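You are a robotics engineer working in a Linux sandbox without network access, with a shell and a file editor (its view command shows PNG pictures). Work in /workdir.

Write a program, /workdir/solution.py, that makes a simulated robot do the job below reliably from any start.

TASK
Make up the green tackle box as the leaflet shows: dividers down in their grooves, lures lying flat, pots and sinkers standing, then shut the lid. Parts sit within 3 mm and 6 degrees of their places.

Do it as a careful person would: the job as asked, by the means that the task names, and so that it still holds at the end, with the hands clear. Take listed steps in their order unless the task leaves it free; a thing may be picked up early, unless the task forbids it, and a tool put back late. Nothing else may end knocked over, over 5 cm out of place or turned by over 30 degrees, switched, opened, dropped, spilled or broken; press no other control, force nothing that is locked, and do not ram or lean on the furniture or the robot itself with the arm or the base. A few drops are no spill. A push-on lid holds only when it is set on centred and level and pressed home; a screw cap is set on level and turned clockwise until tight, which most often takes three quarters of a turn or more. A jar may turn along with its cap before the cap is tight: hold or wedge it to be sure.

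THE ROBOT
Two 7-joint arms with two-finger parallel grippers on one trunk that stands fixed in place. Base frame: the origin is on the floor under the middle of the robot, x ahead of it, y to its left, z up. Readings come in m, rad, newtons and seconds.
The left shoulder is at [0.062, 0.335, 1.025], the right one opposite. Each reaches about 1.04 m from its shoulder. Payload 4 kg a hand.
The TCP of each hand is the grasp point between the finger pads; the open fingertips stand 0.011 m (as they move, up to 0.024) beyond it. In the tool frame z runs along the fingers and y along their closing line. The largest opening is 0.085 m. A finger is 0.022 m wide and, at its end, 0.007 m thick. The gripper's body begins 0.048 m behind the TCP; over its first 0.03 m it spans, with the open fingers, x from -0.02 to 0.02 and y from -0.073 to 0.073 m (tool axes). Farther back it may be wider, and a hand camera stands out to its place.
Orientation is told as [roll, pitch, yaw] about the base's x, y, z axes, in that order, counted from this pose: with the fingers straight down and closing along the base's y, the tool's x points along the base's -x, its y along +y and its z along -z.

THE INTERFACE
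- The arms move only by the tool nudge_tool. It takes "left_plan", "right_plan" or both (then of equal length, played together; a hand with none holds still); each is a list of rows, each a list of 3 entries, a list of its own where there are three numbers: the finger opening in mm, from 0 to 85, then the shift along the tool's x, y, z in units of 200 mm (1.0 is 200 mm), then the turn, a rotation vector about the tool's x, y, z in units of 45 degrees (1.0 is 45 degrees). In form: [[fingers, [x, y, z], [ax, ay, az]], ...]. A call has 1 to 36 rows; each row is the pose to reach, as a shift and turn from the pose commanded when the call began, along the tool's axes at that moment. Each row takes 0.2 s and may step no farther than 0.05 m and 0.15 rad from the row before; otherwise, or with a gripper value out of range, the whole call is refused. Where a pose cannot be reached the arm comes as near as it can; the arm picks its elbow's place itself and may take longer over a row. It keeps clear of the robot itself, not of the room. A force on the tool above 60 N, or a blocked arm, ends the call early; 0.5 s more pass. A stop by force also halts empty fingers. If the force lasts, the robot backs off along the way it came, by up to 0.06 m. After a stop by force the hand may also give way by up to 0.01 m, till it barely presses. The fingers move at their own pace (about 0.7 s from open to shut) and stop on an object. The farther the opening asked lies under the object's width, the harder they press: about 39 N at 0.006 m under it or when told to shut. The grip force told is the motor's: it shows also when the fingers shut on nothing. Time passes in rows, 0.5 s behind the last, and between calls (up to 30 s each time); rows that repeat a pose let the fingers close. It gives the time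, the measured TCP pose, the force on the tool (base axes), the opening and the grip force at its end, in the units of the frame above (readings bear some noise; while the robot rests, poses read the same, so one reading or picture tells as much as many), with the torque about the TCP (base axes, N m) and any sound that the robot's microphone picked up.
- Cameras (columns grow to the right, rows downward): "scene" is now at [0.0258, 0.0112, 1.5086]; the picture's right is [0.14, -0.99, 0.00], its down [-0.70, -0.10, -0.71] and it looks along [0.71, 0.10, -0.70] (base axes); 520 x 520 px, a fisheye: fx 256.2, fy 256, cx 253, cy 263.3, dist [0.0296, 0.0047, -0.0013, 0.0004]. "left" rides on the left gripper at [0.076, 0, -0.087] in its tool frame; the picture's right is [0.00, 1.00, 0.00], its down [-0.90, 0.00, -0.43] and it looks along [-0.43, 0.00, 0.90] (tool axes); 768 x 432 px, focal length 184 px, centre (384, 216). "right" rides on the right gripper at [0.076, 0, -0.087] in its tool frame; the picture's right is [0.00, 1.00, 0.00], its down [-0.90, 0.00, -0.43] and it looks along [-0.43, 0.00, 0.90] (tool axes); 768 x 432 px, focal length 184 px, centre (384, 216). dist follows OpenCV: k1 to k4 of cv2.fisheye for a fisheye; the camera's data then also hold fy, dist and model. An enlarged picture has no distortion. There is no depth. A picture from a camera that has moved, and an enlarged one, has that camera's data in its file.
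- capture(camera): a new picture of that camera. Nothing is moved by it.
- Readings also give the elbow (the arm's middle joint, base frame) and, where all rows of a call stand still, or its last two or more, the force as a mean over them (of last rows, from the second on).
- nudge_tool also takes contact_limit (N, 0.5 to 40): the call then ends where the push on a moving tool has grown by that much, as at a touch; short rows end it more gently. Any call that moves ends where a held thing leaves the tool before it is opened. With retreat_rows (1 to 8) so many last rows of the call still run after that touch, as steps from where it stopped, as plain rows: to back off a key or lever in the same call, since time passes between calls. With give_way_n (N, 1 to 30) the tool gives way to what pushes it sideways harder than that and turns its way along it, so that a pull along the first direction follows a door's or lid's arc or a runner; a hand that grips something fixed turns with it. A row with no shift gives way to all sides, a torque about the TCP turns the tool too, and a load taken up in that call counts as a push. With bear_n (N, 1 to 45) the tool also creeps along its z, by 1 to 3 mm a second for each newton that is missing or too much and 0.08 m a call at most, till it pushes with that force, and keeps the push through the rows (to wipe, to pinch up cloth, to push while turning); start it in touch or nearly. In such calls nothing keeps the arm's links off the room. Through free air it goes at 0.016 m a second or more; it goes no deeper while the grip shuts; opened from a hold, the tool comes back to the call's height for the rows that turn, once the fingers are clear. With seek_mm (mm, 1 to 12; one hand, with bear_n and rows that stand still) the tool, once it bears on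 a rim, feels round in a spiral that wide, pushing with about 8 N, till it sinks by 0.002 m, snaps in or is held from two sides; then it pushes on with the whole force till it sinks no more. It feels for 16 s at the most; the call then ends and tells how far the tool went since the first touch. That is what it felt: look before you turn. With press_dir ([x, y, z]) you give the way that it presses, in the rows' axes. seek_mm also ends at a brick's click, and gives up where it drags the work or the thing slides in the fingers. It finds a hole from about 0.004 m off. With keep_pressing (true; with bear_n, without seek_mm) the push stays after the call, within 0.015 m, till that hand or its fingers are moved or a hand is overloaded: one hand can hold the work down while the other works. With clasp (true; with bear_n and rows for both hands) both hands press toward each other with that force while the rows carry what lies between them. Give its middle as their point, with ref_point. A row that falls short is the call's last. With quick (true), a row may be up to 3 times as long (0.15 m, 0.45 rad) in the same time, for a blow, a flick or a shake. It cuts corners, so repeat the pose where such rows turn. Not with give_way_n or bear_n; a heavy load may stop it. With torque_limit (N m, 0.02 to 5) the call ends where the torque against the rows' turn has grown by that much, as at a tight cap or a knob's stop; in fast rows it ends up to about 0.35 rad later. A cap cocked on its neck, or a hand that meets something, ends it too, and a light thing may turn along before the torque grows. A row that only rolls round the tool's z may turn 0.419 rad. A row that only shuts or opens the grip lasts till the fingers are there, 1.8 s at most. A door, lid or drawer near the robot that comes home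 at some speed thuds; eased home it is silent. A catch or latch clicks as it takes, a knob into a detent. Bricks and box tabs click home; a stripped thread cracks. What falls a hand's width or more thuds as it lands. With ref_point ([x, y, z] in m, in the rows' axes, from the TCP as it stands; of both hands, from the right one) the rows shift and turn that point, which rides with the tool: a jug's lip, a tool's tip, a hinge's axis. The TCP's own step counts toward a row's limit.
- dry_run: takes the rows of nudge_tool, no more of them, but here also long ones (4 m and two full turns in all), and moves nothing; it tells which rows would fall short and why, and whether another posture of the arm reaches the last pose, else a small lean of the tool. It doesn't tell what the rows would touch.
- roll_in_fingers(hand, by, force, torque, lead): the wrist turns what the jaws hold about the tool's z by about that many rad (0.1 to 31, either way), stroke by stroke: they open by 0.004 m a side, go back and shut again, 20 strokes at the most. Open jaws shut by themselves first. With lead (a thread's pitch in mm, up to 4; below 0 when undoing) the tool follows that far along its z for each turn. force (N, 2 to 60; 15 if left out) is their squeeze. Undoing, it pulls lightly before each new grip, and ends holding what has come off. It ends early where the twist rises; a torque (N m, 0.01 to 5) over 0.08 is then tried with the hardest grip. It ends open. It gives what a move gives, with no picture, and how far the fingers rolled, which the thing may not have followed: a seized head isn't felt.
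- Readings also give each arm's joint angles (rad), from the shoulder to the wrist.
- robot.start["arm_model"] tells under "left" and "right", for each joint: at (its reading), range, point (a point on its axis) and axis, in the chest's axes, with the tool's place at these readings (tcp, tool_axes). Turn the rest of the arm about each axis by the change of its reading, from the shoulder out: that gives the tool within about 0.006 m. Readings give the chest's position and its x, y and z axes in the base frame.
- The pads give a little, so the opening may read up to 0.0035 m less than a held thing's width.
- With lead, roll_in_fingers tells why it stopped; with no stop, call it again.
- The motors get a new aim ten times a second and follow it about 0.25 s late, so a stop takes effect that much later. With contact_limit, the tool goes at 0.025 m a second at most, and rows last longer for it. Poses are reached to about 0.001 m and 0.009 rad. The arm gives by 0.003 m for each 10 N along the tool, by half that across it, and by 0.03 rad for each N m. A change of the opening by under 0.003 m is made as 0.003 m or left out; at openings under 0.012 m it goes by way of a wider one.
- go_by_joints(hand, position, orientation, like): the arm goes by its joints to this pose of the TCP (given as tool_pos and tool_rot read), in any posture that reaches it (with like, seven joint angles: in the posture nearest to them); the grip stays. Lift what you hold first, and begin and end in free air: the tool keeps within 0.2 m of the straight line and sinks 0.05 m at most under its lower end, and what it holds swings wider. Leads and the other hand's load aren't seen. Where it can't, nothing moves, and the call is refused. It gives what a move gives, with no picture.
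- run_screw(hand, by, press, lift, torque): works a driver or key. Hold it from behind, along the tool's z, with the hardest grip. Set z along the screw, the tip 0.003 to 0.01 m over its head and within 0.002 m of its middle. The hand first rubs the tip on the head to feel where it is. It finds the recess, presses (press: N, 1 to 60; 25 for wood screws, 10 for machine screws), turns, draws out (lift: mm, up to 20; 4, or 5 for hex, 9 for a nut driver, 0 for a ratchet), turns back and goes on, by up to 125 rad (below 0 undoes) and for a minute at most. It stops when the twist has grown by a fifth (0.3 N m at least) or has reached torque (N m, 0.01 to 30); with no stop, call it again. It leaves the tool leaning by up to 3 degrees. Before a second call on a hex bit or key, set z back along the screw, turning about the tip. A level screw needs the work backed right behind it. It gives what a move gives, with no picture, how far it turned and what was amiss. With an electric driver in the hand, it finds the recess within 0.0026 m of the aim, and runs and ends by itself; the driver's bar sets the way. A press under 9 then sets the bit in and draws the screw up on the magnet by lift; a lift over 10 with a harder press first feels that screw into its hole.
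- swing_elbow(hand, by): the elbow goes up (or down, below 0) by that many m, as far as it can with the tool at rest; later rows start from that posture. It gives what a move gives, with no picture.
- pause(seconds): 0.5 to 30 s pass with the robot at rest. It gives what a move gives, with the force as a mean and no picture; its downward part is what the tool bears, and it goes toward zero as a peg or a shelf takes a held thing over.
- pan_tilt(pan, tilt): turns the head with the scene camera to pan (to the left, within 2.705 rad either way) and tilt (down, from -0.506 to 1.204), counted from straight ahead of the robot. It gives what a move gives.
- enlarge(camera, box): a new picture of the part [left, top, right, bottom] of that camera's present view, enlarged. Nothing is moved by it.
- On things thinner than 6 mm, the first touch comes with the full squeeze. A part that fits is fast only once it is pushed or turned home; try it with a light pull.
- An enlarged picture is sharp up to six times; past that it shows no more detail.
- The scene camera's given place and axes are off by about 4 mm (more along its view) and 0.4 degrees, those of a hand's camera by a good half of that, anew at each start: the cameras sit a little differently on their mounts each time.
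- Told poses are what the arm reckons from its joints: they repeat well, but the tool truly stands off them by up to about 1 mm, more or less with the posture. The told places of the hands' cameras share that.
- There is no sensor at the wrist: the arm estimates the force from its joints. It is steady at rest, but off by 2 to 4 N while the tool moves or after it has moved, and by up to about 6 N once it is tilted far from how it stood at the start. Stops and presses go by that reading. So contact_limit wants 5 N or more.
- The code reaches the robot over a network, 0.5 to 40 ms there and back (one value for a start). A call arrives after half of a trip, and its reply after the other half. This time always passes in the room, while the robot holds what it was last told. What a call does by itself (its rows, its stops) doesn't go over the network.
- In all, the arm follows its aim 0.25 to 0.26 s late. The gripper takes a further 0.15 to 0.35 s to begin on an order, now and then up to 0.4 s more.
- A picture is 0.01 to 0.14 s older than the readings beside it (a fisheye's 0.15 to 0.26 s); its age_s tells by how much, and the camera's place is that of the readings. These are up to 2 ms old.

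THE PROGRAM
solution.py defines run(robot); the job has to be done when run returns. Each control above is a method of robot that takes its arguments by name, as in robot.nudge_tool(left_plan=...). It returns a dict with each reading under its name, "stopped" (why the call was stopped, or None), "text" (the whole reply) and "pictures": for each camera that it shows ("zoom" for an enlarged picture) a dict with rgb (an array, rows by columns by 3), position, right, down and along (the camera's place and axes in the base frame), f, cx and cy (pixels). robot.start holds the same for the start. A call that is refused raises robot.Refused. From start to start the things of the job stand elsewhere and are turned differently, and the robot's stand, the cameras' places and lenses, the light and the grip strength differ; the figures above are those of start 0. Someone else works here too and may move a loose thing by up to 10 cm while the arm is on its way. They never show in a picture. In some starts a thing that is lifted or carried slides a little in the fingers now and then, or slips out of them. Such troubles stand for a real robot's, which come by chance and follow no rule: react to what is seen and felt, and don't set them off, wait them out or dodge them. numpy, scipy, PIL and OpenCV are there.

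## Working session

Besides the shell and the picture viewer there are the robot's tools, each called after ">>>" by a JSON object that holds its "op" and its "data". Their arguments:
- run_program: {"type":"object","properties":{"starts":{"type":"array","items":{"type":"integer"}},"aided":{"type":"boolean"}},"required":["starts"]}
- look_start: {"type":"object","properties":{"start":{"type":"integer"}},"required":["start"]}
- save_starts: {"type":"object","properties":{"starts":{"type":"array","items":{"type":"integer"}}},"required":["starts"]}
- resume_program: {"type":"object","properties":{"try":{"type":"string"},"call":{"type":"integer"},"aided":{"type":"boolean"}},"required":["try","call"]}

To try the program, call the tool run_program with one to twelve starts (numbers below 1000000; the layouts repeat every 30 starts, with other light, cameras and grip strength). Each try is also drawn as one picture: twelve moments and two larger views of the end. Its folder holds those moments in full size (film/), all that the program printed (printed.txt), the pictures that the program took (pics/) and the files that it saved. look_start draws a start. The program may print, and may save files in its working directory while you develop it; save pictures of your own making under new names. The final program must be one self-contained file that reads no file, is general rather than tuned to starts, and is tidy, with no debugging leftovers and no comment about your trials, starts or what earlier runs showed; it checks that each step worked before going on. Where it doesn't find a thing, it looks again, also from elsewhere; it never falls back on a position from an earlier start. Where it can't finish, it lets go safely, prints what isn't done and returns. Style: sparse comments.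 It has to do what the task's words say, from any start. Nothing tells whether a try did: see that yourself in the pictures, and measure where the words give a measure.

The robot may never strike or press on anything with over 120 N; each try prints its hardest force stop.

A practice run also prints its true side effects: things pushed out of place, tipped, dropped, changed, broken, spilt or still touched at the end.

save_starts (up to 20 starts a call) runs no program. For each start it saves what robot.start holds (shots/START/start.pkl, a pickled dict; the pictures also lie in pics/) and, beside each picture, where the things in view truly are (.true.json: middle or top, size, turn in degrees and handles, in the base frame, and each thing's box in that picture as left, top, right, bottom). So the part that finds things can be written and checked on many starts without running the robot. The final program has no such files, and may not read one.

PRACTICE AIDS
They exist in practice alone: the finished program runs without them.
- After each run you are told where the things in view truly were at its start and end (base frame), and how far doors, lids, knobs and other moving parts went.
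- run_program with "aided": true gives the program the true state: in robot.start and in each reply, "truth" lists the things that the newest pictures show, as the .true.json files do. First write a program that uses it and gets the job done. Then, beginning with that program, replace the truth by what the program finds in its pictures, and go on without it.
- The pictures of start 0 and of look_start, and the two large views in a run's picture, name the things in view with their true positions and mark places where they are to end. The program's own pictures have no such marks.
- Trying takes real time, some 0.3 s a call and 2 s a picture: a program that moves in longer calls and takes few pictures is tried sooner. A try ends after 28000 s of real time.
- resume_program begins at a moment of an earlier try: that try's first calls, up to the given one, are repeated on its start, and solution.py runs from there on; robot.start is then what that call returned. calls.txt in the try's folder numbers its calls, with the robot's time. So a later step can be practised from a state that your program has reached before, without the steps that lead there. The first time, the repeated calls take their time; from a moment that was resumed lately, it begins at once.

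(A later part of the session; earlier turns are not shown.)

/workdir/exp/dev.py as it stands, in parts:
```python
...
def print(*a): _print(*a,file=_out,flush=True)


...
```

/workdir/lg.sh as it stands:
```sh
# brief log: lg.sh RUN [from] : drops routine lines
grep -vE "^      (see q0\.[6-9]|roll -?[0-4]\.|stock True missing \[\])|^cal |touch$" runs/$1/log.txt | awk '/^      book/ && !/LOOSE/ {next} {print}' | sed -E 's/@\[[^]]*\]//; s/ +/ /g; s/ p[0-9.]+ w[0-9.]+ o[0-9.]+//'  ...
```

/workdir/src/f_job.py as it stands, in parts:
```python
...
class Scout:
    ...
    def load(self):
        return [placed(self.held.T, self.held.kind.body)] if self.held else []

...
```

```bash
cd /workdir && cat > t110.py <<'E'
import pickle,sys,numpy as np
L=pickle.load(open(f'runs/{sys.argv[1]}/log.pkl','rb'))
a,b=int(sys.argv[2]),int(sys.argv[3])
for e in L:
    if e.get('truth') and a<=e.get('n',-1)<=b and e.get('cam'):
        tr=e['truth']; bx=[t for t in tr if t['name'].endswith('tackle box')]
        if not bx: continue
        bx=bx[0]; y=np.radians(bx['yaw']); R=np.array([[np.cos(y),-np.sin(y)],[np.sin(y),np.cos(y)]])
        out=[]
        for u in tr:
            if any(k in u['name'] for k in sys.argv[4:]):
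                p=(np.array(u['centre'][:2])-bx['centre'][:2])@R*1000
                out.append(f"{u['name'].split()[1][:5]} {p[0]:.0f},{p[1]:.0f},z{u['centre'][2]*1000-740:.0f},t{u['tilt']}")
        print(e['n'],e['cam'],e['by'][1:],bx['centre'],bx['yaw'],bx['tilt'],' | '.join(out))
E
python t110.py 064_start211 470 630 pot lure sinker | cut -c1-330
```

```text
483 right ['put', 'g'] [0.587, 0.087, 0.757] -86.0 0 minno -71,29,z12,t3 | poppe 72,-29,z12,t3 | crank -11,-30,z12,t3 | shot 0,29,z17,t0 | swive 48,30,z17,t0 | bead 16,110,z13,t0 | sinke 85,28,z17,t0 | sinke 109,29,z17,t0 | sinke -109,-29,z102,t0
485 right ['put', 'g'] [0.587, 0.087, 0.757] -86.0 0 minno -71,29,z12,t3 | poppe 72,-29,z12,t3 | crank -11,-30,z12,t3 | shot 0,29,z17,t0 | swive 48,30,z17,t0 | bead 16,110,z13,t0 | sinke 85,28,z17,t0 | sinke 109,29,z17,t0 | sinke -109,-28,z55,t0
495 right ['verify', 'put'] [0.587, 0.087, 0.757] -86.0 0 minno -71,29,z12,t3 | poppe 72,-29,z12,t3 | crank -11,-30,z12,t3 | shot 0,29,z17,t0 | swive 48,30,z17,t0 | bead 16,110,z13,t0 | sinke 85,28,z17,t0 | sinke 109,29,z17,t0 | sinke -109,-28,z17,t0
496 right ['g', 'verify'] [0.587, 0.087, 0.757] -86.0 0 minno -71,29,z12,t3 | poppe 72,-29,z12,t3 | crank -11,-30,z12,t3 | shot 0,29,z17,t0 | swive 48,30,z17,t0 | bead 16,110,z13,t0 | sinke 85,28,z17,t0 | sinke 109,29,z17,t0 | sinke -109,-28,z17,t0
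500 left ['draw_box', 'g'] [0.587, 0.087, 0.757] -86.0 0 minno -71,29,z12,t3 | poppe 72,-29,z12,t3 | crank -11,-30,z12,t3 | shot 0,29,z17,t0 | swive 48,30,z17,t0 | bead 16,110,z13,t0 | sinke 85,28,z17,t0 | sinke 109,29,z17,t0 | sinke -109,-28,z17,t0
502 left ['draw_box', 'g'] [0.587, 0.087, 0.757] -86.0 0 minno -71,29,z12,t3 | poppe 72,-29,z12,t3 | crank -11,-30,z12,t3 | shot 0,29,z17,t0 | swive 48,30,z17,t0 | bead 16,110,z13,t0 | sinke 85,28,z17,t0 | sinke 109,29,z17,t0 | sinke -109,-28,z17,t0
518 scene ['survey', 'g'] [0.51, 0.087, 0.757] -87.0 0 minno -70,32,z12,t3 | poppe 73,-32,z12,t25 | crank -13,-32,z12,t3 | shot 2,35,z17,t0 | swive 49,34,z17,t0 | bead 18,187,z13,t0 | sinke 84,34,z17,t0 | sinke 109,38,z17,t0 | sinke -111,-27,z17,t0
519 scene ['survey', 'g'] [0.51, 0.087, 0.757] -87.0 0 minno -70,32,z12,t3 | poppe 73,-32,z12,t25 | crank -13,-32,z12,t3 | shot 2,35,z17,t0 | swive 49,34,z17,t0 | bead 18,187,z13,t0 | sinke 84,34,z17,t0 | sinke 109,38,z17,t0 | sinke -111,-27,z17,t0
520 scene ['survey', 'g'] [0.51, 0.087, 0.757] -87.0 0 minno -70,32,z12,t3 | poppe 73,-32,z12,t25 | crank -13,-32,z12,t3 | shot 2,35,z17,t0 | swive 49,34,z17,t0 | bead 18,187,z13,t0 | sinke 84,34,z17,t0 | sinke 109,38,z17,t0 | sinke -111,-27,z17,t0
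521 scene ['survey', 'g'] [0.51, 0.087, 0.757] -87.0 0 minno -70,32,z12,t3 | poppe 73,-32,z12,t25 | crank -13,-32,z12,t3 | shot 2,35,z17,t0 | swive 49,34,z17,t0 | bead 18,187,z13,t0 | sinke 84,34,z17,t0 | sinke 109,38,z17,t0 | sinke -111,-27,z17,t0
522 scene ['survey', 'g'] [0.51, 0.087, 0.757] -87.0 0 minno -70,32,z12,t3 | poppe 73,-32,z12,t25 | crank -13,-32,z12,t3 | shot 2,35,z17,t0 | swive 49,34,z17,t0 | bead 18,187,z13,t0 | sinke 84,34,z17,t0 | sinke 109,38,z17,t0 | sinke -111,-27,z17,t0
523 scene ['survey', 'g'] [0.51, 0.087, 0.757] -87.0 0 minno -70,32,z12,t3 | poppe 73,-32,z12,t25 | crank -13,-32,z12,t3 | shot 2,35,z17,t0 | swive 49,34,z17,t0 | bead 18,187,z13,t0 | sinke 84,34,z17,t0 | sinke 109,38,z17,t0 | sinke -111,-27,z17,t0
527 left ['g', 'take'] [0.51, 0.087, 0.757] -87.0 0 minno -70,32,z12,t3 | poppe 73,-32,z12,t25 | crank -13,-32,z12,t3 | shot 2,35,z17,t0 | swive 49,34,z17,t0 | bead 18,187,z13,t0 | sinke 84,34,z17,t0 | sinke 109,38,z17,t0 | sinke -111,-27,z17,t0
529 left ['g', 'take'] [0.51, 0.087, 0.757] -87.0 0 minno -70,32,z12,t3 | poppe 73,-32,z12,t25 | crank -13,-32,z12,t3 | shot 2,35,z17,t0 | swive 49,34,z17,t0 | bead 18,187,z13,t0 | sinke 84,34,z17,t0 | sinke 109,38,z17,t0 | sinke -111,-27,z17,t0
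554 left ['g', 'verify'] [0.51, 0.087, 0.757] -87.0 0 minno -70,32,z12,t3 | poppe 73,-32,z12,t25 | crank -13,-32,z12,t3 | shot 2,35,z17,t0 | swive 49,34,z17,t0 | bead 246,-18,z13,t0 | sinke 84,34,z17,t0 | sinke 109,38,z17,t0 | sinke -111,-27,z17,t0
558 right ['g', 'take'] [0.51, 0.087, 0.757] -87.0 0 minno -70,32,z12,t3 | poppe 73,-32,z12,t25 | crank -13,-32,z12,t3 | shot 2,35,z17,t0 | swive 49,34,z17,t0 | bead 246,-18,z13,t0 | sinke 84,34,z17,t0 | sinke 109,38,z17,t0 | sinke -111,-27,z17,t0
560 right ['g', 'take'] [0.51, 0.087, 0.757] -87.0 0 minno -70,32,z12,t3 | poppe 73,-32,z12,t25 | crank -13,-32,z12,t3 | shot 2,35,z17,t0 | swive 49,34,z17,t0 | bead 303,16,z13,t0 | sinke 84,34,z17,t0 | sinke 109,38,z17,t0 | sinke -111,-27,z17,t0
564 scene ['survey', 'g'] [0.51, 0.087, 0.757] -87.0 0 minno -70,32,z12,t3 | poppe 73,-32,z12,t25 | crank -13,-32,z12,t3 | shot 2,35,z17,t0 | swive 49,34,z17,t0 | bead 303,16,z13,t0 | sinke 84,34,z17,t0 | sinke 109,38,z17,t0 | sinke -111,-27,z17,t0
565 scene ['survey', 'g'] [0.51, 0.087, 0.757] -87.0 0 minno -70,32,z12,t3 | poppe 73,-32,z12,t25 | crank -13,-32,z12,t3 | shot 2,35,z17,t0 | swive 49,34,z17,t0 | bead 303,16,z13,t0 | sinke 84,34,z17,t0 | sinke 109,38,z17,t0 | sinke -111,-27,z17,t0
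566 scene ['survey', 'g'] [0.51, 0.087, 0.757] -87.0 0 minno -70,32,z12,t3 | poppe 73,-32,z12,t25 | crank -13,-32,z12,t3 | shot 2,35,z17,t0 | swive 49,34,z17,t0 | bead 303,16,z13,t0 | sinke 84,34,z17,t0 | sinke 109,38,z17,t0 | sinke -111,-27,z17,t0
567 scene ['survey', 'g'] [0.51, 0.087, 0.757] -87.0 0 minno -70,32,z12,t3 | poppe 73,-32,z12,t25 | crank -13,-32,z12,t3 | shot 2,35,z17,t0 | swive 49,34,z17,t0 | bead 303,16,z13,t0 | sinke 84,34,z17,t0 | sinke 109,38,z17,t0 | sinke -111,-27,z17,t0
568 scene ['survey', 'g'] [0.51, 0.087, 0.757] -87.0 0 minno -70,32,z12,t3 | poppe 73,-32,z12,t25 | crank -13,-32,z12,t3 | shot 2,35,z17,t0 | swive 49,34,z17,t0 | bead 303,16,z13,t0 | sinke 84,34,z17,t0 | sinke 109,38,z17,t0 | sinke -111,-27,z17,t0
569 scene ['survey', 'g'] [0.51, 0.087, 0.757] -87.0 0 minno -70,32,z12,t3 | poppe 73,-32,z12,t25 | crank -13,-32,z12,t3 | shot 2,35,z17,t0 | swive 49,34,z17,t0 | bead 303,16,z13,t0 | sinke 84,34,z17,t0 | sinke 109,38,z17,t0 | sinke -111,-27,z17,t0
571 right ['g', 'take'] [0.51, 0.087, 0.757] -87.0 0 minno -70,32,z12,t3 | poppe 73,-32,z12,t25 | crank -13,-32,z12,t3 | shot 2,35,z17,t0 | swive 49,34,z17,t0 | bead 303,16,z13,t0 | sinke 84,34,z17,t0 | sinke 109,38,z17,t0 | sinke -111,-27,z17,t0
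573 right ['g', 'take'] [0.51, 0.087, 0.757] -87.0 0 minno -70,32,z12,t3 | poppe 73,-32,z12,t25 | crank -13,-32,z12,t3 | shot 2,35,z17,t0 | swive 49,34,z17,t0 | bead 303,16,z13,t0 | sinke 84,34,z17,t0 | sinke 109,38,z17,t0 | sinke -111,-27,z17,t0
589 right ['put', 'g'] [0.51, 0.087, 0.757] -87.0 0 minno -70,32,z12,t3 | poppe 73,-32,z12,t25 | crank -13,-32,z12,t3 | shot 2,35,z17,t0 | swive 49,34,z17,t0 | bead -72,-31,z87,t0 | sinke 84,34,z17,t0 | sinke 109,38,z17,t0 | sinke -111,-27,z17,t0
591 right ['put', 'g'] [0.51, 0.087, 0.757] -87.0 0 minno -70,32,z12,t3 | poppe 73,-32,z12,t25 | crank -13,-32,z12,t3 | shot 2,35,z17,t0 | swive 49,34,z17,t0 | bead -72,-29,z54,t0 | sinke 84,34,z17,t0 | sinke 109,38,z17,t0 | sinke -111,-27,z17,t0
601 right ['verify', 'put'] [0.51, 0.087, 0.757] -87.0 0 minno -70,32,z12,t3 | poppe 73,-32,z12,t25 | crank -13,-31,z12,t3 | shot 2,35,z17,t0 | swive 49,34,z17,t0 | bead -72,-28,z17,t0 | sinke 84,35,z17,t0 | sinke 109,38,z17,t0 | sinke -111,-27,z17,t0
602 right ['g', 'verify'] [0.51, 0.087, 0.757] -87.0 0 minno -70,32,z12,t3 | poppe 73,-32,z12,t25 | crank -13,-31,z12,t3 | shot 2,35,z17,t0 | swive 49,34,z17,t0 | bead -72,-28,z17,t0 | sinke 84,35,z17,t0 | sinke 109,38,z17,t0 | sinke -111,-27,z17,t0
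605 right ['draw_box', 'g'] [0.51, 0.087, 0.757] -87.0 0 minno -70,32,z12,t3 | poppe 73,-32,z12,t25 | crank -13,-31,z12,t3 | shot 2,35,z17,t0 | swive 49,34,z17,t0 | bead -72,-28,z17,t0 | sinke 84,35,z17,t0 | sinke 109,38,z17,t0 | sinke -111,-27,z17,t0
607 right ['draw_box', 'g'] [0.51, 0.087, 0.757] -87.0 0 minno -70,32,z12,t3 | poppe 73,-32,z12,t25 | crank -13,-31,z12,t3 | shot 2,35,z17,t0 | swive 49,34,z17,t0 | bead -72,-28,z17,t0 | sinke 84,35,z17,t0 | sinke 109,38,z17,t0 | sinke -111,-27,z17,t0
621 scene ['survey', 'g'] [0.586, 0.087, 0.757] -87.0 0 minno -71,33,z12,t3 | poppe 73,-32,z12,t25 | crank -12,-30,z12,t3 | shot 3,36,z17,t0 | swive 50,34,z17,t0 | bead -73,-28,z17,t0 | sinke 86,34,z17,t0 | sinke 111,37,z17,t0 | sinke -112,-27,z17,t0
622 scene ['survey', 'g'] [0.586, 0.087, 0.757] -87.0 0 minno -71,33,z12,t3 | poppe 73,-32,z12,t25 | crank -12,-30,z12,t3 | shot 3,36,z17,t0 | swive 50,34,z17,t0 | bead -73,-28,z17,t0 | sinke 86,34,z17,t0 | sinke 111,37,z17,t0 | sinke -112,-27,z17,t0
623 scene ['survey', 'g'] [0.586, 0.087, 0.757] -87.0 0 minno -71,33,z12,t3 | poppe 73,-32,z12,t25 | crank -12,-30,z12,t3 | shot 3,36,z17,t0 | swive 50,34,z17,t0 | bead -73,-28,z17,t0 | sinke 86,34,z17,t0 | sinke 111,37,z17,t0 | sinke -112,-27,z17,t0
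624 scene ['survey', 'g'] [0.586, 0.087, 0.757] -87.0 0 minno -71,33,z12,t3 | poppe 73,-32,z12,t25 | crank -12,-30,z12,t3 | shot 3,36,z17,t0 | swive 50,34,z17,t0 | bead -73,-28,z17,t0 | sinke 86,34,z17,t0 | sinke 111,37,z17,t0 | sinke -112,-27,z17,t0
625 scene ['survey', 'g'] [0.586, 0.087, 0.757] -87.0 0 minno -71,33,z12,t3 | poppe 73,-32,z12,t25 | crank -12,-30,z12,t3 | shot 3,36,z17,t0 | swive 50,34,z17,t0 | bead -73,-28,z17,t0 | sinke 86,34,z17,t0 | sinke 111,37,z17,t0 | sinke -112,-27,z17,t0
626 scene ['survey', 'g'] [0.586, 0.087, 0.757] -87.0 0 minno -71,33,z12,t3 | poppe 73,-32,z12,t25 | crank -12,-30,z12,t3 | shot 3,36,z17,t0 | swive 50,34,z17,t0 | bead -73,-28,z17,t0 | sinke 86,34,z17,t0 | sinke 111,37,z17,t0 | sinke -112,-27,z17,t0
630 left ['look_round', 'inspect'] [0.586, 0.087, 0.757] -87.0 0 minno -71,33,z12,t3 | poppe 73,-32,z12,t25 | crank -12,-30,z12,t3 | shot 3,36,z17,t0 | swive 50,34,z17,t0 | bead -73,-28,z17,t0 | sinke 86,34,z17,t0 | sinke 111,37,z17,t0 | sinke -112,-27,z17,t0
```

```bash
cd /workdir && W=150 sh lg.sh 064_start229 | grep -v pinch | cut -c1-150 | head -130
```

```text
[13 20s] survey
[22 23s] prepare
[22 23s] make_room [ 0.461 -0.887 -0. ] 
[22 23s] draw_box [ 0.022 -0.038 0. ]
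[34 58s] survey
[41 61s] prepare
[41 61s] take divider left lean12
[54 90s] put left lean12
[74 110s] take divider left lean0
[87 126s] put left p-0.1 w2.5 o9.0 lean0
[108 145s] take divider left lean0
[124 163s] put left lean0
[141 179s] take divider left lean25
[153 196s] put left lean25
[174 216s] take divider left lean25
[187 232s] put left lean25
 [191 238s] heard: thud | stopped (left hand): the held thing left the tool
Looking again: stopped (left hand): the held thing left the tool; the commanded pose is now the measured one
[192 239s] survey
 stock True missing ['divider'] lid 125 whi0.91 ora0.88 gre0.87 red0.84 yel0.83 blu0.85 sin0.84 sin0.82 sin0.79
[199 242s] inspect
 locate divider [152. 20. 28.] t90 q0.68 err [-0. -1. 1.] t90 1.6s
 locate divider [154. 20. 27.] t90 q0.73 err [1. 0. 1.] t90 1.9s
[221 298s] take divider left lean25
 [238 319s] stopped in row 3 (left hand): the held thing left the tool
Looking again: stopped in row 3 (left hand): the held thing left the tool; the commanded pose is now the measured one
[239 319s] survey
 stock True missing ['divider'] lid 125 whi0.91 ora0.88 gre0.88 red0.84 yel0.81 blu0.84 sin0.81 sin0.80 sin0.78
[246 324s] search [0.525 0.281 0.75 ]
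 locate divider [257. 261. 1.] t90 q0.89 err [-0. 0. 0.] t90 3.8s
 locate divider [257. 261. 1.] t90 q0.74 err [0. 1. 0.] t90 1.5s
[264 367s] take divider tilt90 left lean44
[276 401s] put left lean45
[290 424s] take divider tilt90 right lean45
 see q0.56 [1. 0.6] t90
[307 456s] put right lean45
[319 477s] take divider left p-0.3 w2.5 o19.5 lean12
[332 500s] put left lean12
Looking again: something is in the divider's way
[350 521s] survey
 stock True missing ['divider'] lid 125 whi0.90 ora0.88 gre0.87 red0.85 yel0.83 blu0.85 sin0.81 sin0.78 sin0.72
[365 532s] set_down
[365 532s] put left p-0.4 w2.5 o11.5 lean12
[382 553s] inspect
[392 576s] take divider right lean12
[402 596s] put right lean12
[422 614s] take divider tilt90 left lean45
 see q0.58 [0.5 1.2] t90
[436 636s] put left lean45
[452 662s] take divider left p-0.3 w2.5 o19.5 lean12
[464 679s] put left lean12
[480 696s] take orange crank left p-0.3 w24 o41 lean0
[496 720s] put left p-0.5 w24 o33 lean0
[507 737s] take orange crank left p-0.5 w24 o41 lean0
[521 751s] put left p-0.5 w24 o33 lean0
[535 765s] take orange crank left p-0.5 w24 o41 lean0
[544 775s] put left p-0.5 w24 o33 lean0
[558 789s] take orange crank left p-0.5 w24 o41 lean0
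[574 805s] put left p-0.5 w24 o33 lean0
[588 818s] take orange crank left p-0.5 w24 o41 lean0
[598 830s] put left p-0.5 w24 o33 lean0
[609 841s] take orange crank left p-0.5 w24 o41 lean0
[623 855s] put left p-0.5 w24 o33 lean0
[637 869s] take green minnow right lean12
[652 894s] put right lean12
[669 913s] take white popper right lean33
[685 942s] put right lean33
[702 964s] take white popper left p-0.4 w22 o39 lean0
[714 985s] put left p-0.5 w22 o31 lean0
[728 1003s] take white popper left p-0.5 w22 o39 lean0
[738 1014s] put left p-0.5 w22 o31 lean0
[752 1028s] take white popper left p-0.5 w22 o39 lean0
[764 1041s] put left p-0.5 w22 o31 lean0
[778 1055s] take white popper left p-0.5 w22 o39 lean0
[790 1067s] put left p-0.5 w22 o31 lean0
[804 1082s] take white popper left p-0.5 w22 o39 lean0
[815 1093s] put left p-0.5 w22 o31 lean0
[829 1107s] fetch orange crank
[829 1107s] take orange crank left p-0.5 w24 o41 lean0
[841 1121s] put left p-0.5 w24 o33 lean0
[855 1135s] fetch orange crank
[855 1135s] take orange crank left p-0.5 w24 o41 lean0
[870 1150s] put left p-0.5 w24 o33 lean0
[880 1161s] fetch orange crank
[880 1161s] take orange crank left p-0.5 w24 o41 lean0
[895 1176s] put left p-0.5 w24 o33 lean0
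[909 1190s] fetch orange crank
[909 1190s] take orange crank left p-0.5 w24 o41 lean0
[919 1202s] put left p-0.5 w24 o33 lean0
[929 1212s] fetch orange crank
[929 1212s] take orange crank left p-0.5 w24 o41 lean0
[939 1224s] put left p-0.5 w24 o33 lean0
[949 1234s] fetch orange crank
[949 1234s] take orange crank left p-0.5 w24 o41 lean0
[965 1250s] put left p-0.5 w24 o33 lean0
[979 1264s] fetch orange crank
[979 1264s] take orange crank left p-0.5 w24 o41 lean0
[993 1278s] put left p-0.5 w24 o33 lean0
[1007 1292s] fetch orange crank
[1007 1292s] take orange crank left p-0.5 w24 o41 lean0
[1017 1303s] put left p-0.5 w24 o33 lean0
[1031 1317s] fetch orange crank
[1031 1317s] take orange crank left p-0.5 w24 o41 lean0
[1041 1328s] put left p-0.5 w24 o33 lean0
[1055 1342s] fetch orange crank
[1055 1342s] take orange crank left p-0.5 w24 o41 lean0
[1065 1353s] put left p-0.5 w24 o33 lean0
[1079 1367s] fetch orange crank
[1079 1367s] take orange crank left p-0.5 w24 o41 lean0
[1089 1378s] put left p-0.5 w24 o33 lean0
[1103 1392s] fetch orange crank
[1103 1392s] take orange crank left p-0.5 w24 o41 lean0
[1113 1404s] put left p-0.5 w24 o33 lean0
[1127 1418s] fetch orange crank
[1127 1418s] take orange crank left p-0.5 w24 o41 lean0
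[1140 1432s] put left p-0.5 w24 o33 lean0
[1154 1446s] fetch orange crank
[1154 1446s] take orange crank left p-0.5 w24 o41 lean0
[1171 1462s] put left p-0.5 w24 o33 lean0
[1185 1475s] fetch orange crank
[1185 1475s] take orange crank left p-0.5 w24 o41 lean0
[1195 1486s] put left p-0.5 w24 o33 lean0
[1209 1500s] fetch orange crank
[1209 1500s] take orange crank left p-0.5 w24 o41 lean0
[1221 1513s] put left p-0.5 w24 o33 lean0
[1235 1527s] fetch orange crank
Stopped: too many tries to get at a part. Not done: orange crank, white popper, yellow shot pot, blue swivel pot, red bead pot, sinker, sinker, sinker
[1235 1527s] withdraw
END divid 0,-0,z19,t0 | divid -0,-1,z19,t0 | divid -0,-0,z19,t0 | divid -0,-1,z19,t0 | divid 0,-0,z19,t0 | divid -0,-0,z19,t0 | minno 2,-1,z12,t3,y-1 
```

View /workdir/runs/064_start229/film.png

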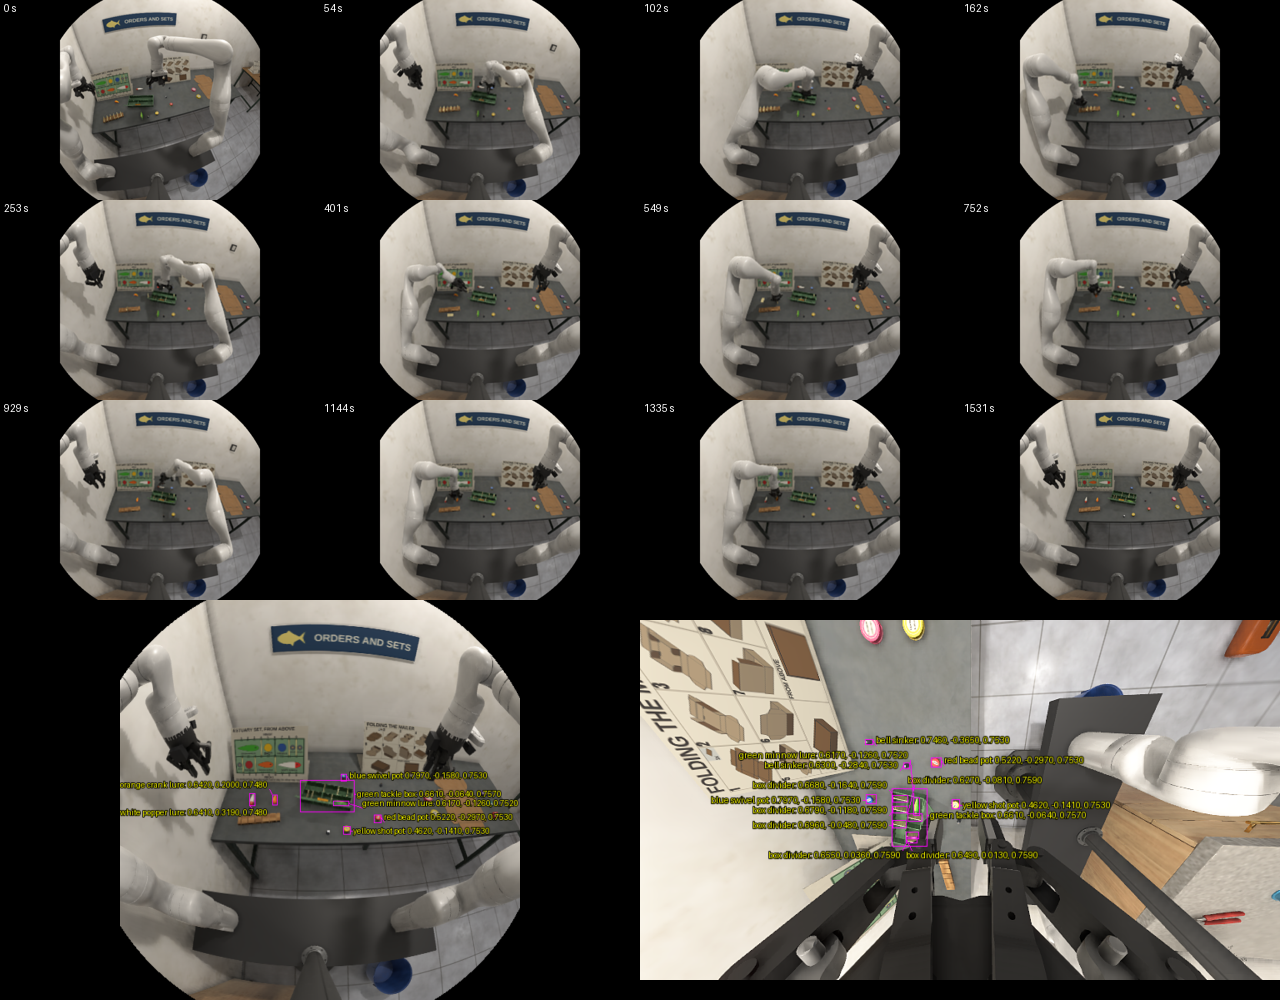

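```bash
cd /workdir && grep -n -B2 -A12 "sinker" runs/064_start242/log.txt | grep -v "^--" | sed -E 's/@\[[^]]*\]//; s/ +/ /g' | cut -c1-150 | tail -130
```

```text
134- book 10 [ 0.6 -0.2 0. ] -0.0 q0.86 
135- book 11 [-0.3 0.3 0. ] 0.0 q0.82 
136:[547 766s] take sinker right p0.8 w16.3 o33.3 lean45
137- see q0.74 [0. 0.3] t0
138- see q0.66 [0. 0.1] t0
139- pinch 10.8->16.3 21N [ 0. -4. -2.]
140-[560 788s] put right p3.7 w16.3 o20.3 lean45
141- see q0.68 [-0.4 -0.2] t0
142- book 12 [-0. -0.5 -0. ] 0.0 q0.68 
143:[580 808s] take sinker left p1.3 w16.3 o33.3 lean45
144- see q0.73 [0.1 0.1] t0
145- see q0.62 [ 0.3 -0. ] t0
146- pinch 10.8->16.3 21N [3. 1. 0.]
147-[596 841s] put left p3.3 w16.3 o20.3 lean45
148- [599 844s] stopped (left hand): the held thing left the tool
149-Looking again: stopped (left hand): the held thing left the tool; the commanded pose is now the measured one
150-[600 845s] survey
151- stock True missing [] lid 125 sin0.82 sin0.45
152-[607 849s] inspect
153: locate sinker [14. 8. 16.] t34 q0.45 err [-48. -55. -1.] t0 6.7s
154: locate sinker -
155: locate sinker [14. 8. 16.] t34 q0.45 err [-48. -55. -1.] t0 5.9s
156: locate sinker -
157: locate sinker [14. 8. 16.] t34 q0.45 err [-48. -55. -1.] t0 5.9s
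158- book 0 [ 0.1 -0. 0.1] -0.3 q0.90 
159- book 1 [-0.2 -0.6 0.2] 0.0 q0.91 
160- book 2 [-0.1 -0.2 0.2] 0.4 q0.93 
161- book 3 [ 0.3 -0.5 0.5] -0.0 q0.91 
162- book 4 [0.2 0.1 0.3] 0.3 q0.90 
163- book 5 [-0.1 -0. 0.3] -0.6 q0.92 
164- book 6 [ 0.8 0.2 -0. ] -0.2 q0.83 
165- book 7 [ 0. 1. -0.] -0.5 q0.87 
166- book 8 [ 0.1 0.6 -0. ] -0.6 q0.77 
167- book 9 [-0. 0.4 -0. ] -0.0 q0.80 
168- book 10 [ 0.5 -0.1 -0. ] -0.0 q0.86 
169- book 11 [-0.2 0.3 -0. ] 0.0 q0.81 
170- book 12 [ 0.4 -0.6 -0. ] 0.0 q0.87 
171:[634 922s] confirm sinker
172: locate sinker [ -76. -257. 7.] t101 q0.51 err [0. 2. 0.] t101 5.0s
173:[646 954s] take sinker left p0.9 w16.3 o33.3 lean45
174- see q0.72 [0.3 0.3] t0
175- see q0.61 [0.6 0.2] t0
176- pinch 10.8->16.1 22N [ 2. 1. -1.]
177- [662 988s] stopped in row 3 (left hand): the held thing left the tool
178-Looking again: stopped in row 3 (left hand): the held thing left the tool; the commanded pose is now the measured one
179-[663 989s] survey
180- stock True missing [] lid 125 sin0.51 sin0.50
181:[670 993s] confirm sinker tilt101
182: locate sinker [-130. -121. 7.] t101 q0.47 err [ 1. 3. -1.] t90 7.2s
183:[680 1015s] take sinker tilt101 right p0.6 w14.5 o31.5 lean41
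184- see q0.55 [-0.6 3.1] t101
185- see q0.56 [-1.4 4. ] t101
186- pinch 12.8->16.1 16N [ 0. -3. 0.]
187-[693 1038s] put right p2.8 w14.5 o23.5 lean60
188- [703 1056s] stopped in row 3 (right hand): touch
189- see q0.63 [-0.6 -0.2] t0
190:[707 1060s] take sinker left p0.8 w16.3 o33.3 lean45
191- see q0.69 [0. 0.2] t0
192- see q0.61 [-0.1 0. ] t0
193- pinch 10.8->16.1 21N [2. 0. 1.]
194-[718 1089s] put left p3.4 w16.3 o20.3 lean45
195- [720 1092s] stopped (left hand): the held thing left the tool
196-Looking again: stopped (left hand): the held thing left the tool; the commanded pose is now the measured one
197-[721 1093s] survey
198- stock True missing [] lid 125 sin0.47 sin0.51
199:[728 1097s] confirm sinker tilt101
200: locate sinker [ -66. -178. 7.] t101 q0.51 err [-1. 2. 0.] t101 2.5s
201:[739 1124s] take sinker tilt101 right p3.1 w14.5 o31.5 lean56
202- see q0.61 [0.6 3.1] t90
203- see q0.58 [0.9 2.4] t90
204- pinch 12.8->15.2 17N [-2. -2. 0.]
205- [753 1147s] stopped in row 3 (right hand): the held thing left the tool
206-Looking again: stopped in row 3 (right hand): the held thing left the tool; the commanded pose is now the measured one
207-[754 1148s] survey
208- stock True missing [] lid 125 sin0.51 sin0.83
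209-[761 1153s] inspect
210- book 0 [0.2 0.5 0.3] -0.2 q0.90 
211- book 1 [-0.2 -0.5 0.3] 0.0 q0.92 
212- book 2 [-0.1 -0.1 0.4] 0.4 q0.91 
213- book 3 [ 0.4 -0.6 0.7] -0.0 q0.91 
221- book 11 [-0.3 0.3 -0. ] 0.0 q0.82 
222- book 12 [ 0.3 -0.4 -0. ] 0.0 q0.85 
223:[771 1178s] take sinker right p0.6 w16.3 o33.3 lean45
224- see q0.71 [-0.4 -0.8] t0
225- see q0.58 [-0.2 -0.6] t0
226- pinch 10.8->16.3 21N [-2. -3. -2.]
227-[788 1205s] put right p3.6 w16.3 o20.3 lean45
228- see q0.72 [-0.9 -0.2] t0
229- book 13 [ 0.1 2.7 -0. ] 0.0 q0.72 
230:[808 1236s] take sinker tilt101 right p2.3 w14.5 o31.5 lean41
231- see q0.57 [-1.4 2.7] t101
232- see q0.51 [-1.6 3.7] t101
233- pinch 12.8->15.6 20N [-1. -5. -2.]
234-[825 1262s] put right p3.1 w14.5 o23.5 lean60
235- see q0.64 [0.9 0.1] t0
236:[839 1285s] take sinker right p0.6 w16.3 o33.3 lean45
237- see q0.67 [ 0.6 -0.2] t0
238- see q0.64 [ 0.5 -0.1] t0
239- pinch 10.8->16.3 22N [ 1. -5. 0.]
240-[852 1308s] put right p3.5 w16.3 o20.3 lean45
241- see q0.71 [ 0.2 -0.3] t0
242- book 14 [-0.4 2.7 -0. ] 0.0 q0.71 LOOSE
243:[870 1323s] clear sinker box[-109. -27. 15.]
244- book 14 [-0.4 2.7 -0. ] 0.0 q0.71 
245-[870 1323s] check
246-[870 1323s] inspect
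247- book 0 [0.3 0.3 0.5] -0.2 q0.91 
248- book 1 [-0.1 -0.5 0.2] 0.0 q0.91 
249- book 2 [-0. -0.1 0.1] 0.5 q0.91 
250- book 3 [-0.1 -0.4 0.3] 0.0 q0.90 
251- book 4 [0.3 0.1 0.4] 0.2 q0.90 
252- book 5 [-0.1 -0.3 0.5] -0.6 q0.92 
253- book 6 [ 0.8 0.2 -0. ] -0.2 q0.82 
254- book 7 [ 0. 1. -0.] -0.5 q0.86 
255- book 8 [ 0.1 0.6 -0. ] -0.6 q0.77 
```

```bash
cd /workdir && W=130 sh lg.sh 064_start235 | grep -v pinch | head -70; W=130 sh lg.sh 064_start237 | grep -v pinch | grep -v locate | head -150
```

```text
[13 20s] survey
[22 25s] confirm green minnow
 locate green minnow [ 55. 212. 8.] t0 q0.64 err [-1. 0. -0.] t3 2.8s
[33 53s] prepare
[33 53s] make_room [ 0.387 -0.922 -0. ] 
[33 53s] draw_box [ 0.022 -0.038 0. ]
[51 89s] survey
[58 91s] prepare
[58 91s] take divider left lean12
[74 117s] put left lean12
[96 139s] take divider left lean12
[113 158s] put left lean12
[135 183s] take divider left lean12
[148 199s] put left lean12
[168 219s] take divider left lean12
[180 235s] put left lean12
[200 254s] take divider right lean12
Looking again: no free way for the arm
[202 259s] survey
[209 262s] take divider right lean12
Looking again: no free way for the arm
[209 262s] survey
[216 268s] take divider right lean12
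Looking again: no free way for the arm
[216 268s] survey
[223 274s] take divider right lean12
Looking again: no free way for the arm
[223 274s] survey
[230 281s] take divider right lean12
Looking again: no free way for the arm
[230 281s] survey
[237 287s] take divider right lean12
Looking again: no free way for the arm
[237 287s] survey
[244 293s] take divider left lean15
[259 317s] put left p-0.4 w55 o64 lean15
[278 344s] take divider right p-0.5 w2.5 o19.5 lean0
[291 361s] put right p-0.1 w2.5 o9.0 lean0
[310 378s] take divider left lean15
[331 402s] put left p-0.3 w55 o64 lean15
[350 426s] take divider right p-0.5 w2.5 o19.5 lean0
[365 446s] put right p-0.1 w2.5 o9.0 lean0
[383 464s] take orange crank left p-0.4 w24 o41 lean0
[401 486s] put left lean0
[423 508s] take white popper left lean45
[439 531s] put left lean45
 roll -26.9
[458 556s] flatten white popper
 roll -23.3
 roll 17.8
 roll 15.3
 roll -26.5
 roll -11.4
 roll -13.8
 roll -27.1
 roll -11.3
 roll -11.4
 roll -12.9
 roll -12.4
 roll 12.4
 roll 7.9
 roll -23.5
 roll -11.1
 roll -13.1
 roll -25.7
[545 631s] take white popper right p-0.2 w22 o39 lean0
[557 645s] put right lean0
 roll -28.0
 book 7 [-2.2 0.2 0. ] -2.3 q0.71 LOOSE
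[575 663s] flatten white popper box[ 70. -29. 12.]
[13 18s] survey
[22 22s] prepare
[22 22s] make_room [ 0.96 -0.279 -0. ] 
[22 22s] draw_box [ 0.022 -0.038 0. ]
[38 71s] survey
[45 75s] prepare
[45 75s] take divider left lean0
[58 100s] put left p-0.1 w2.5 o9.0 lean0
[78 118s] take divider left lean0
[95 137s] put left p-0.1 w2.5 o9.0 lean0
[115 155s] take divider left lean0
[128 170s] put left lean0
[146 186s] take divider left lean0
[157 199s] put left lean0
[177 218s] take divider left lean0
[193 235s] put left p-0.1 w2.5 o9.0 lean0
[211 252s] take divider left lean0
[223 266s] put left p-0.1 w2.5 o9.0 lean0
[242 284s] take orange crank left p-0.5 w24 o41 lean0
[260 303s] put left lean0
[278 321s] take white popper left p-0.2 w22 o39 lean0
[288 338s] put left lean0
[306 357s] take green minnow left p-0.4 w20 o37 lean0
[319 378s] put left lean0
[340 402s] take yellow shot pot right p-0.5 w28 o45 lean0
[355 422s] put right lean0
[374 439s] take blue swivel pot left lean40
Looking again: it found no way there; nothing moved
[379 451s] survey
[386 456s] take blue swivel pot left lean40
Looking again: it found no way there; nothing moved
[389 466s] survey
[396 471s] take blue swivel pot right lean40
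[413 494s] put right lean40
[439 526s] take red bead pot right p-0.5 w28 o45 lean0
[452 543s] put right lean0
[466 556s] take sinker left lean45
 see q0.57 [0.5 0.8] t0
[482 579s] put left lean45
[502 598s] take sinker right lean45
[515 621s] put right lean45
 [518 626s] stopped (right hand): the held thing left the tool
Looking again: stopped (right hand): the held thing left the tool; the commanded pose is now the measured one
[519 627s] survey
[526 632s] confirm sinker
[536 658s] take sinker right lean45
 see q0.59 [0.2 0.2] t0
[553 688s] put right lean45
 [554 693s] stopped (right hand): the held thing left the tool
Looking again: stopped (right hand): the held thing left the tool; the commanded pose is now the measured one
[555 693s] survey
[562 699s] confirm sinker
[572 723s] take sinker tilt101 right lean56
 see q0.50 [-1.3 2.6] t101
[583 754s] put right lean45
 see q0.52 [1.1 0.7] t0
[595 776s] take sinker right lean45
[609 796s] put right lean45
 book 13 [-0.7 3.8 -0. ] 0.0 q0.73 LOOSE
[628 824s] clear sinker box[108. 33. 15.]
 book 13 [-0.7 3.8 -0. ] 0.0 q0.73 LOOSE
[628 824s] take blue swivel pot box[47. 29. 17.] right lean30
[639 874s] put right lean30
[656 894s] inspect
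 book 13 [0.3 3.7 0. ] 0.0 q0.87 LOOSE
[666 917s] clear sinker box[109. 33. 15.]
 book 13 [0.3 3.7 0. ] 0.0 q0.87 LOOSE
[666 917s] take white popper box[ 72. -29. 12.] left lean0
[677 969s] put left p-0.5 w22 o31 lean0
[691 986s] inspect
 book 13 [0.5 3.8 0. ] 0.0 q0.88 LOOSE
[700 1011s] clear sinker box[109. 33. 15.]
 book 13 [0.5 3.8 0. ] 0.0 q0.88 LOOSE
[700 1011s] take divider box[72. 29. 19.] right lean0
[714 1058s] put right p-0.3 w2.5 o11.5 lean0
[730 1078s] inspect
 book 13 [0.3 3.8 0. ] 0.0 q0.88 LOOSE
[739 1099s] clear sinker box[109. 33. 15.]
 book 13 [0.3 3.8 0. ] 0.0 q0.88 LOOSE
[739 1099s] take sinker box[84. 30. 15.] right lean0
Looking again: the sinker isn't where it was
[748 1141s] survey
[755 1144s] inspect
 book 13 [0.3 3.8 0. ] 0.0 q0.88 LOOSE
[764 1166s] clear sinker box[109. 33. 15.]
 book 13 [0.3 3.8 0. ] 0.0 q0.88 LOOSE
[764 1166s] take sinker box[84. 30. 15.] right lean0
 see q0.46 [-0.3 1.3] t0
[775 1211s] put right p-0.5 w16 o25 lean0
[789 1226s] inspect
 book 13 [0.2 3.8 0. ] 0.0 q0.89 LOOSE
[798 1248s] clear sinker box[109. 33. 15.]
 book 13 [0.2 3.8 0. ] 0.0 q0.89 LOOSE
[798 1248s] take divider box[96. 29. 19.] right lean0
[810 1289s] put right p-0.5 w2.5 o11.5 lean0
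 [819 1301s] stopped in row 3 (right hand): the held thing left the tool
 blocked in settle short [-0.1 -0.1 6.4] force [-1. -0. 0.] tip [-403.9 79.9 46.1] w 0.0
Looking again: stopped in row 3 (right hand): the held thing left the tool; the commanded pose is now the measured one
[822 1304s] survey
 stock True missing ['divider'] lid 125 sin0.49 blu0.81 whi0.94 sin0.61 sin0.89
[829 1307s] inspect
 book 13 [0.1 3.7 0. ] 0.0 q0.83 LOOSE
[838 1328s] search [ 0.477 -0.36 0.75 ]
 book 13 [0.1 3.7 0. ] 0.0 q0.83 LOOSE
[857 1380s] clear sinker box[109. 33. 15.]
 book 13 [0.1 3.7 0. ] 0.0 q0.83 LOOSE
[857 1380s] take sinker box[109. 33. 15.] right lean0
[870 1399s] put right p-0.5 w16 o25 lean0
[888 1420s] inspect
[897 1442s] take divider right p-0.5 w2.5 o19.5 lean0
[909 1458s] put right p-0.1 w2.5 o9.0 lean0
[930 1478s] take divider right p-0.2 w2.5 o19.5 lean0
[947 1498s] put right lean0
[968 1519s] take white popper left p-0.5 w22 o39 lean0
[981 1540s] put left lean0
[997 1556s] take blue swivel pot right p-0.5 w28 o45 lean0
[1016 1579s] put right lean0
[1037 1598s] take sinker left lean45
 see q0.56 [0.9 1.3] t0
[1053 1621s] put left lean45
[1073 1646s] take sinker right lean45
[1084 1668s] put right lean45
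[1104 1689s] take sinker tilt101 right lean56
 see q0.54 [ 0.5 -1.9] t101
 see q0.57 [ 0.4 -1.2] t101
[1117 1718s] put right lean45
 see q0.55 [1.3 0.3] t0
[1131 1739s] take sinker left lean45
 see q0.58 [0.9 0.5] t0
[1142 1759s] put left lean45
[1161 1786s] check
[1161 1786s] inspect
 book 7 [-0.4 3.7 0. ] 1.0 q0.88 LOOSE
[1171 1810s] clear white popper box[ 72. -26. 12.]
[1171 1810s] flatten white popper box[ 72. -26. 12.]
 see q0.53 [1. 0.] t25
 roll -28.0
 roll 28.0
 roll 10.8
 roll -7.7
 roll -27.8
 roll 28.0
 roll 10.5
 roll -8.9
 roll -27.5
 roll 28.0
 roll 9.4
 roll -28.0
 roll 25.7
[1240 1871s] check
```

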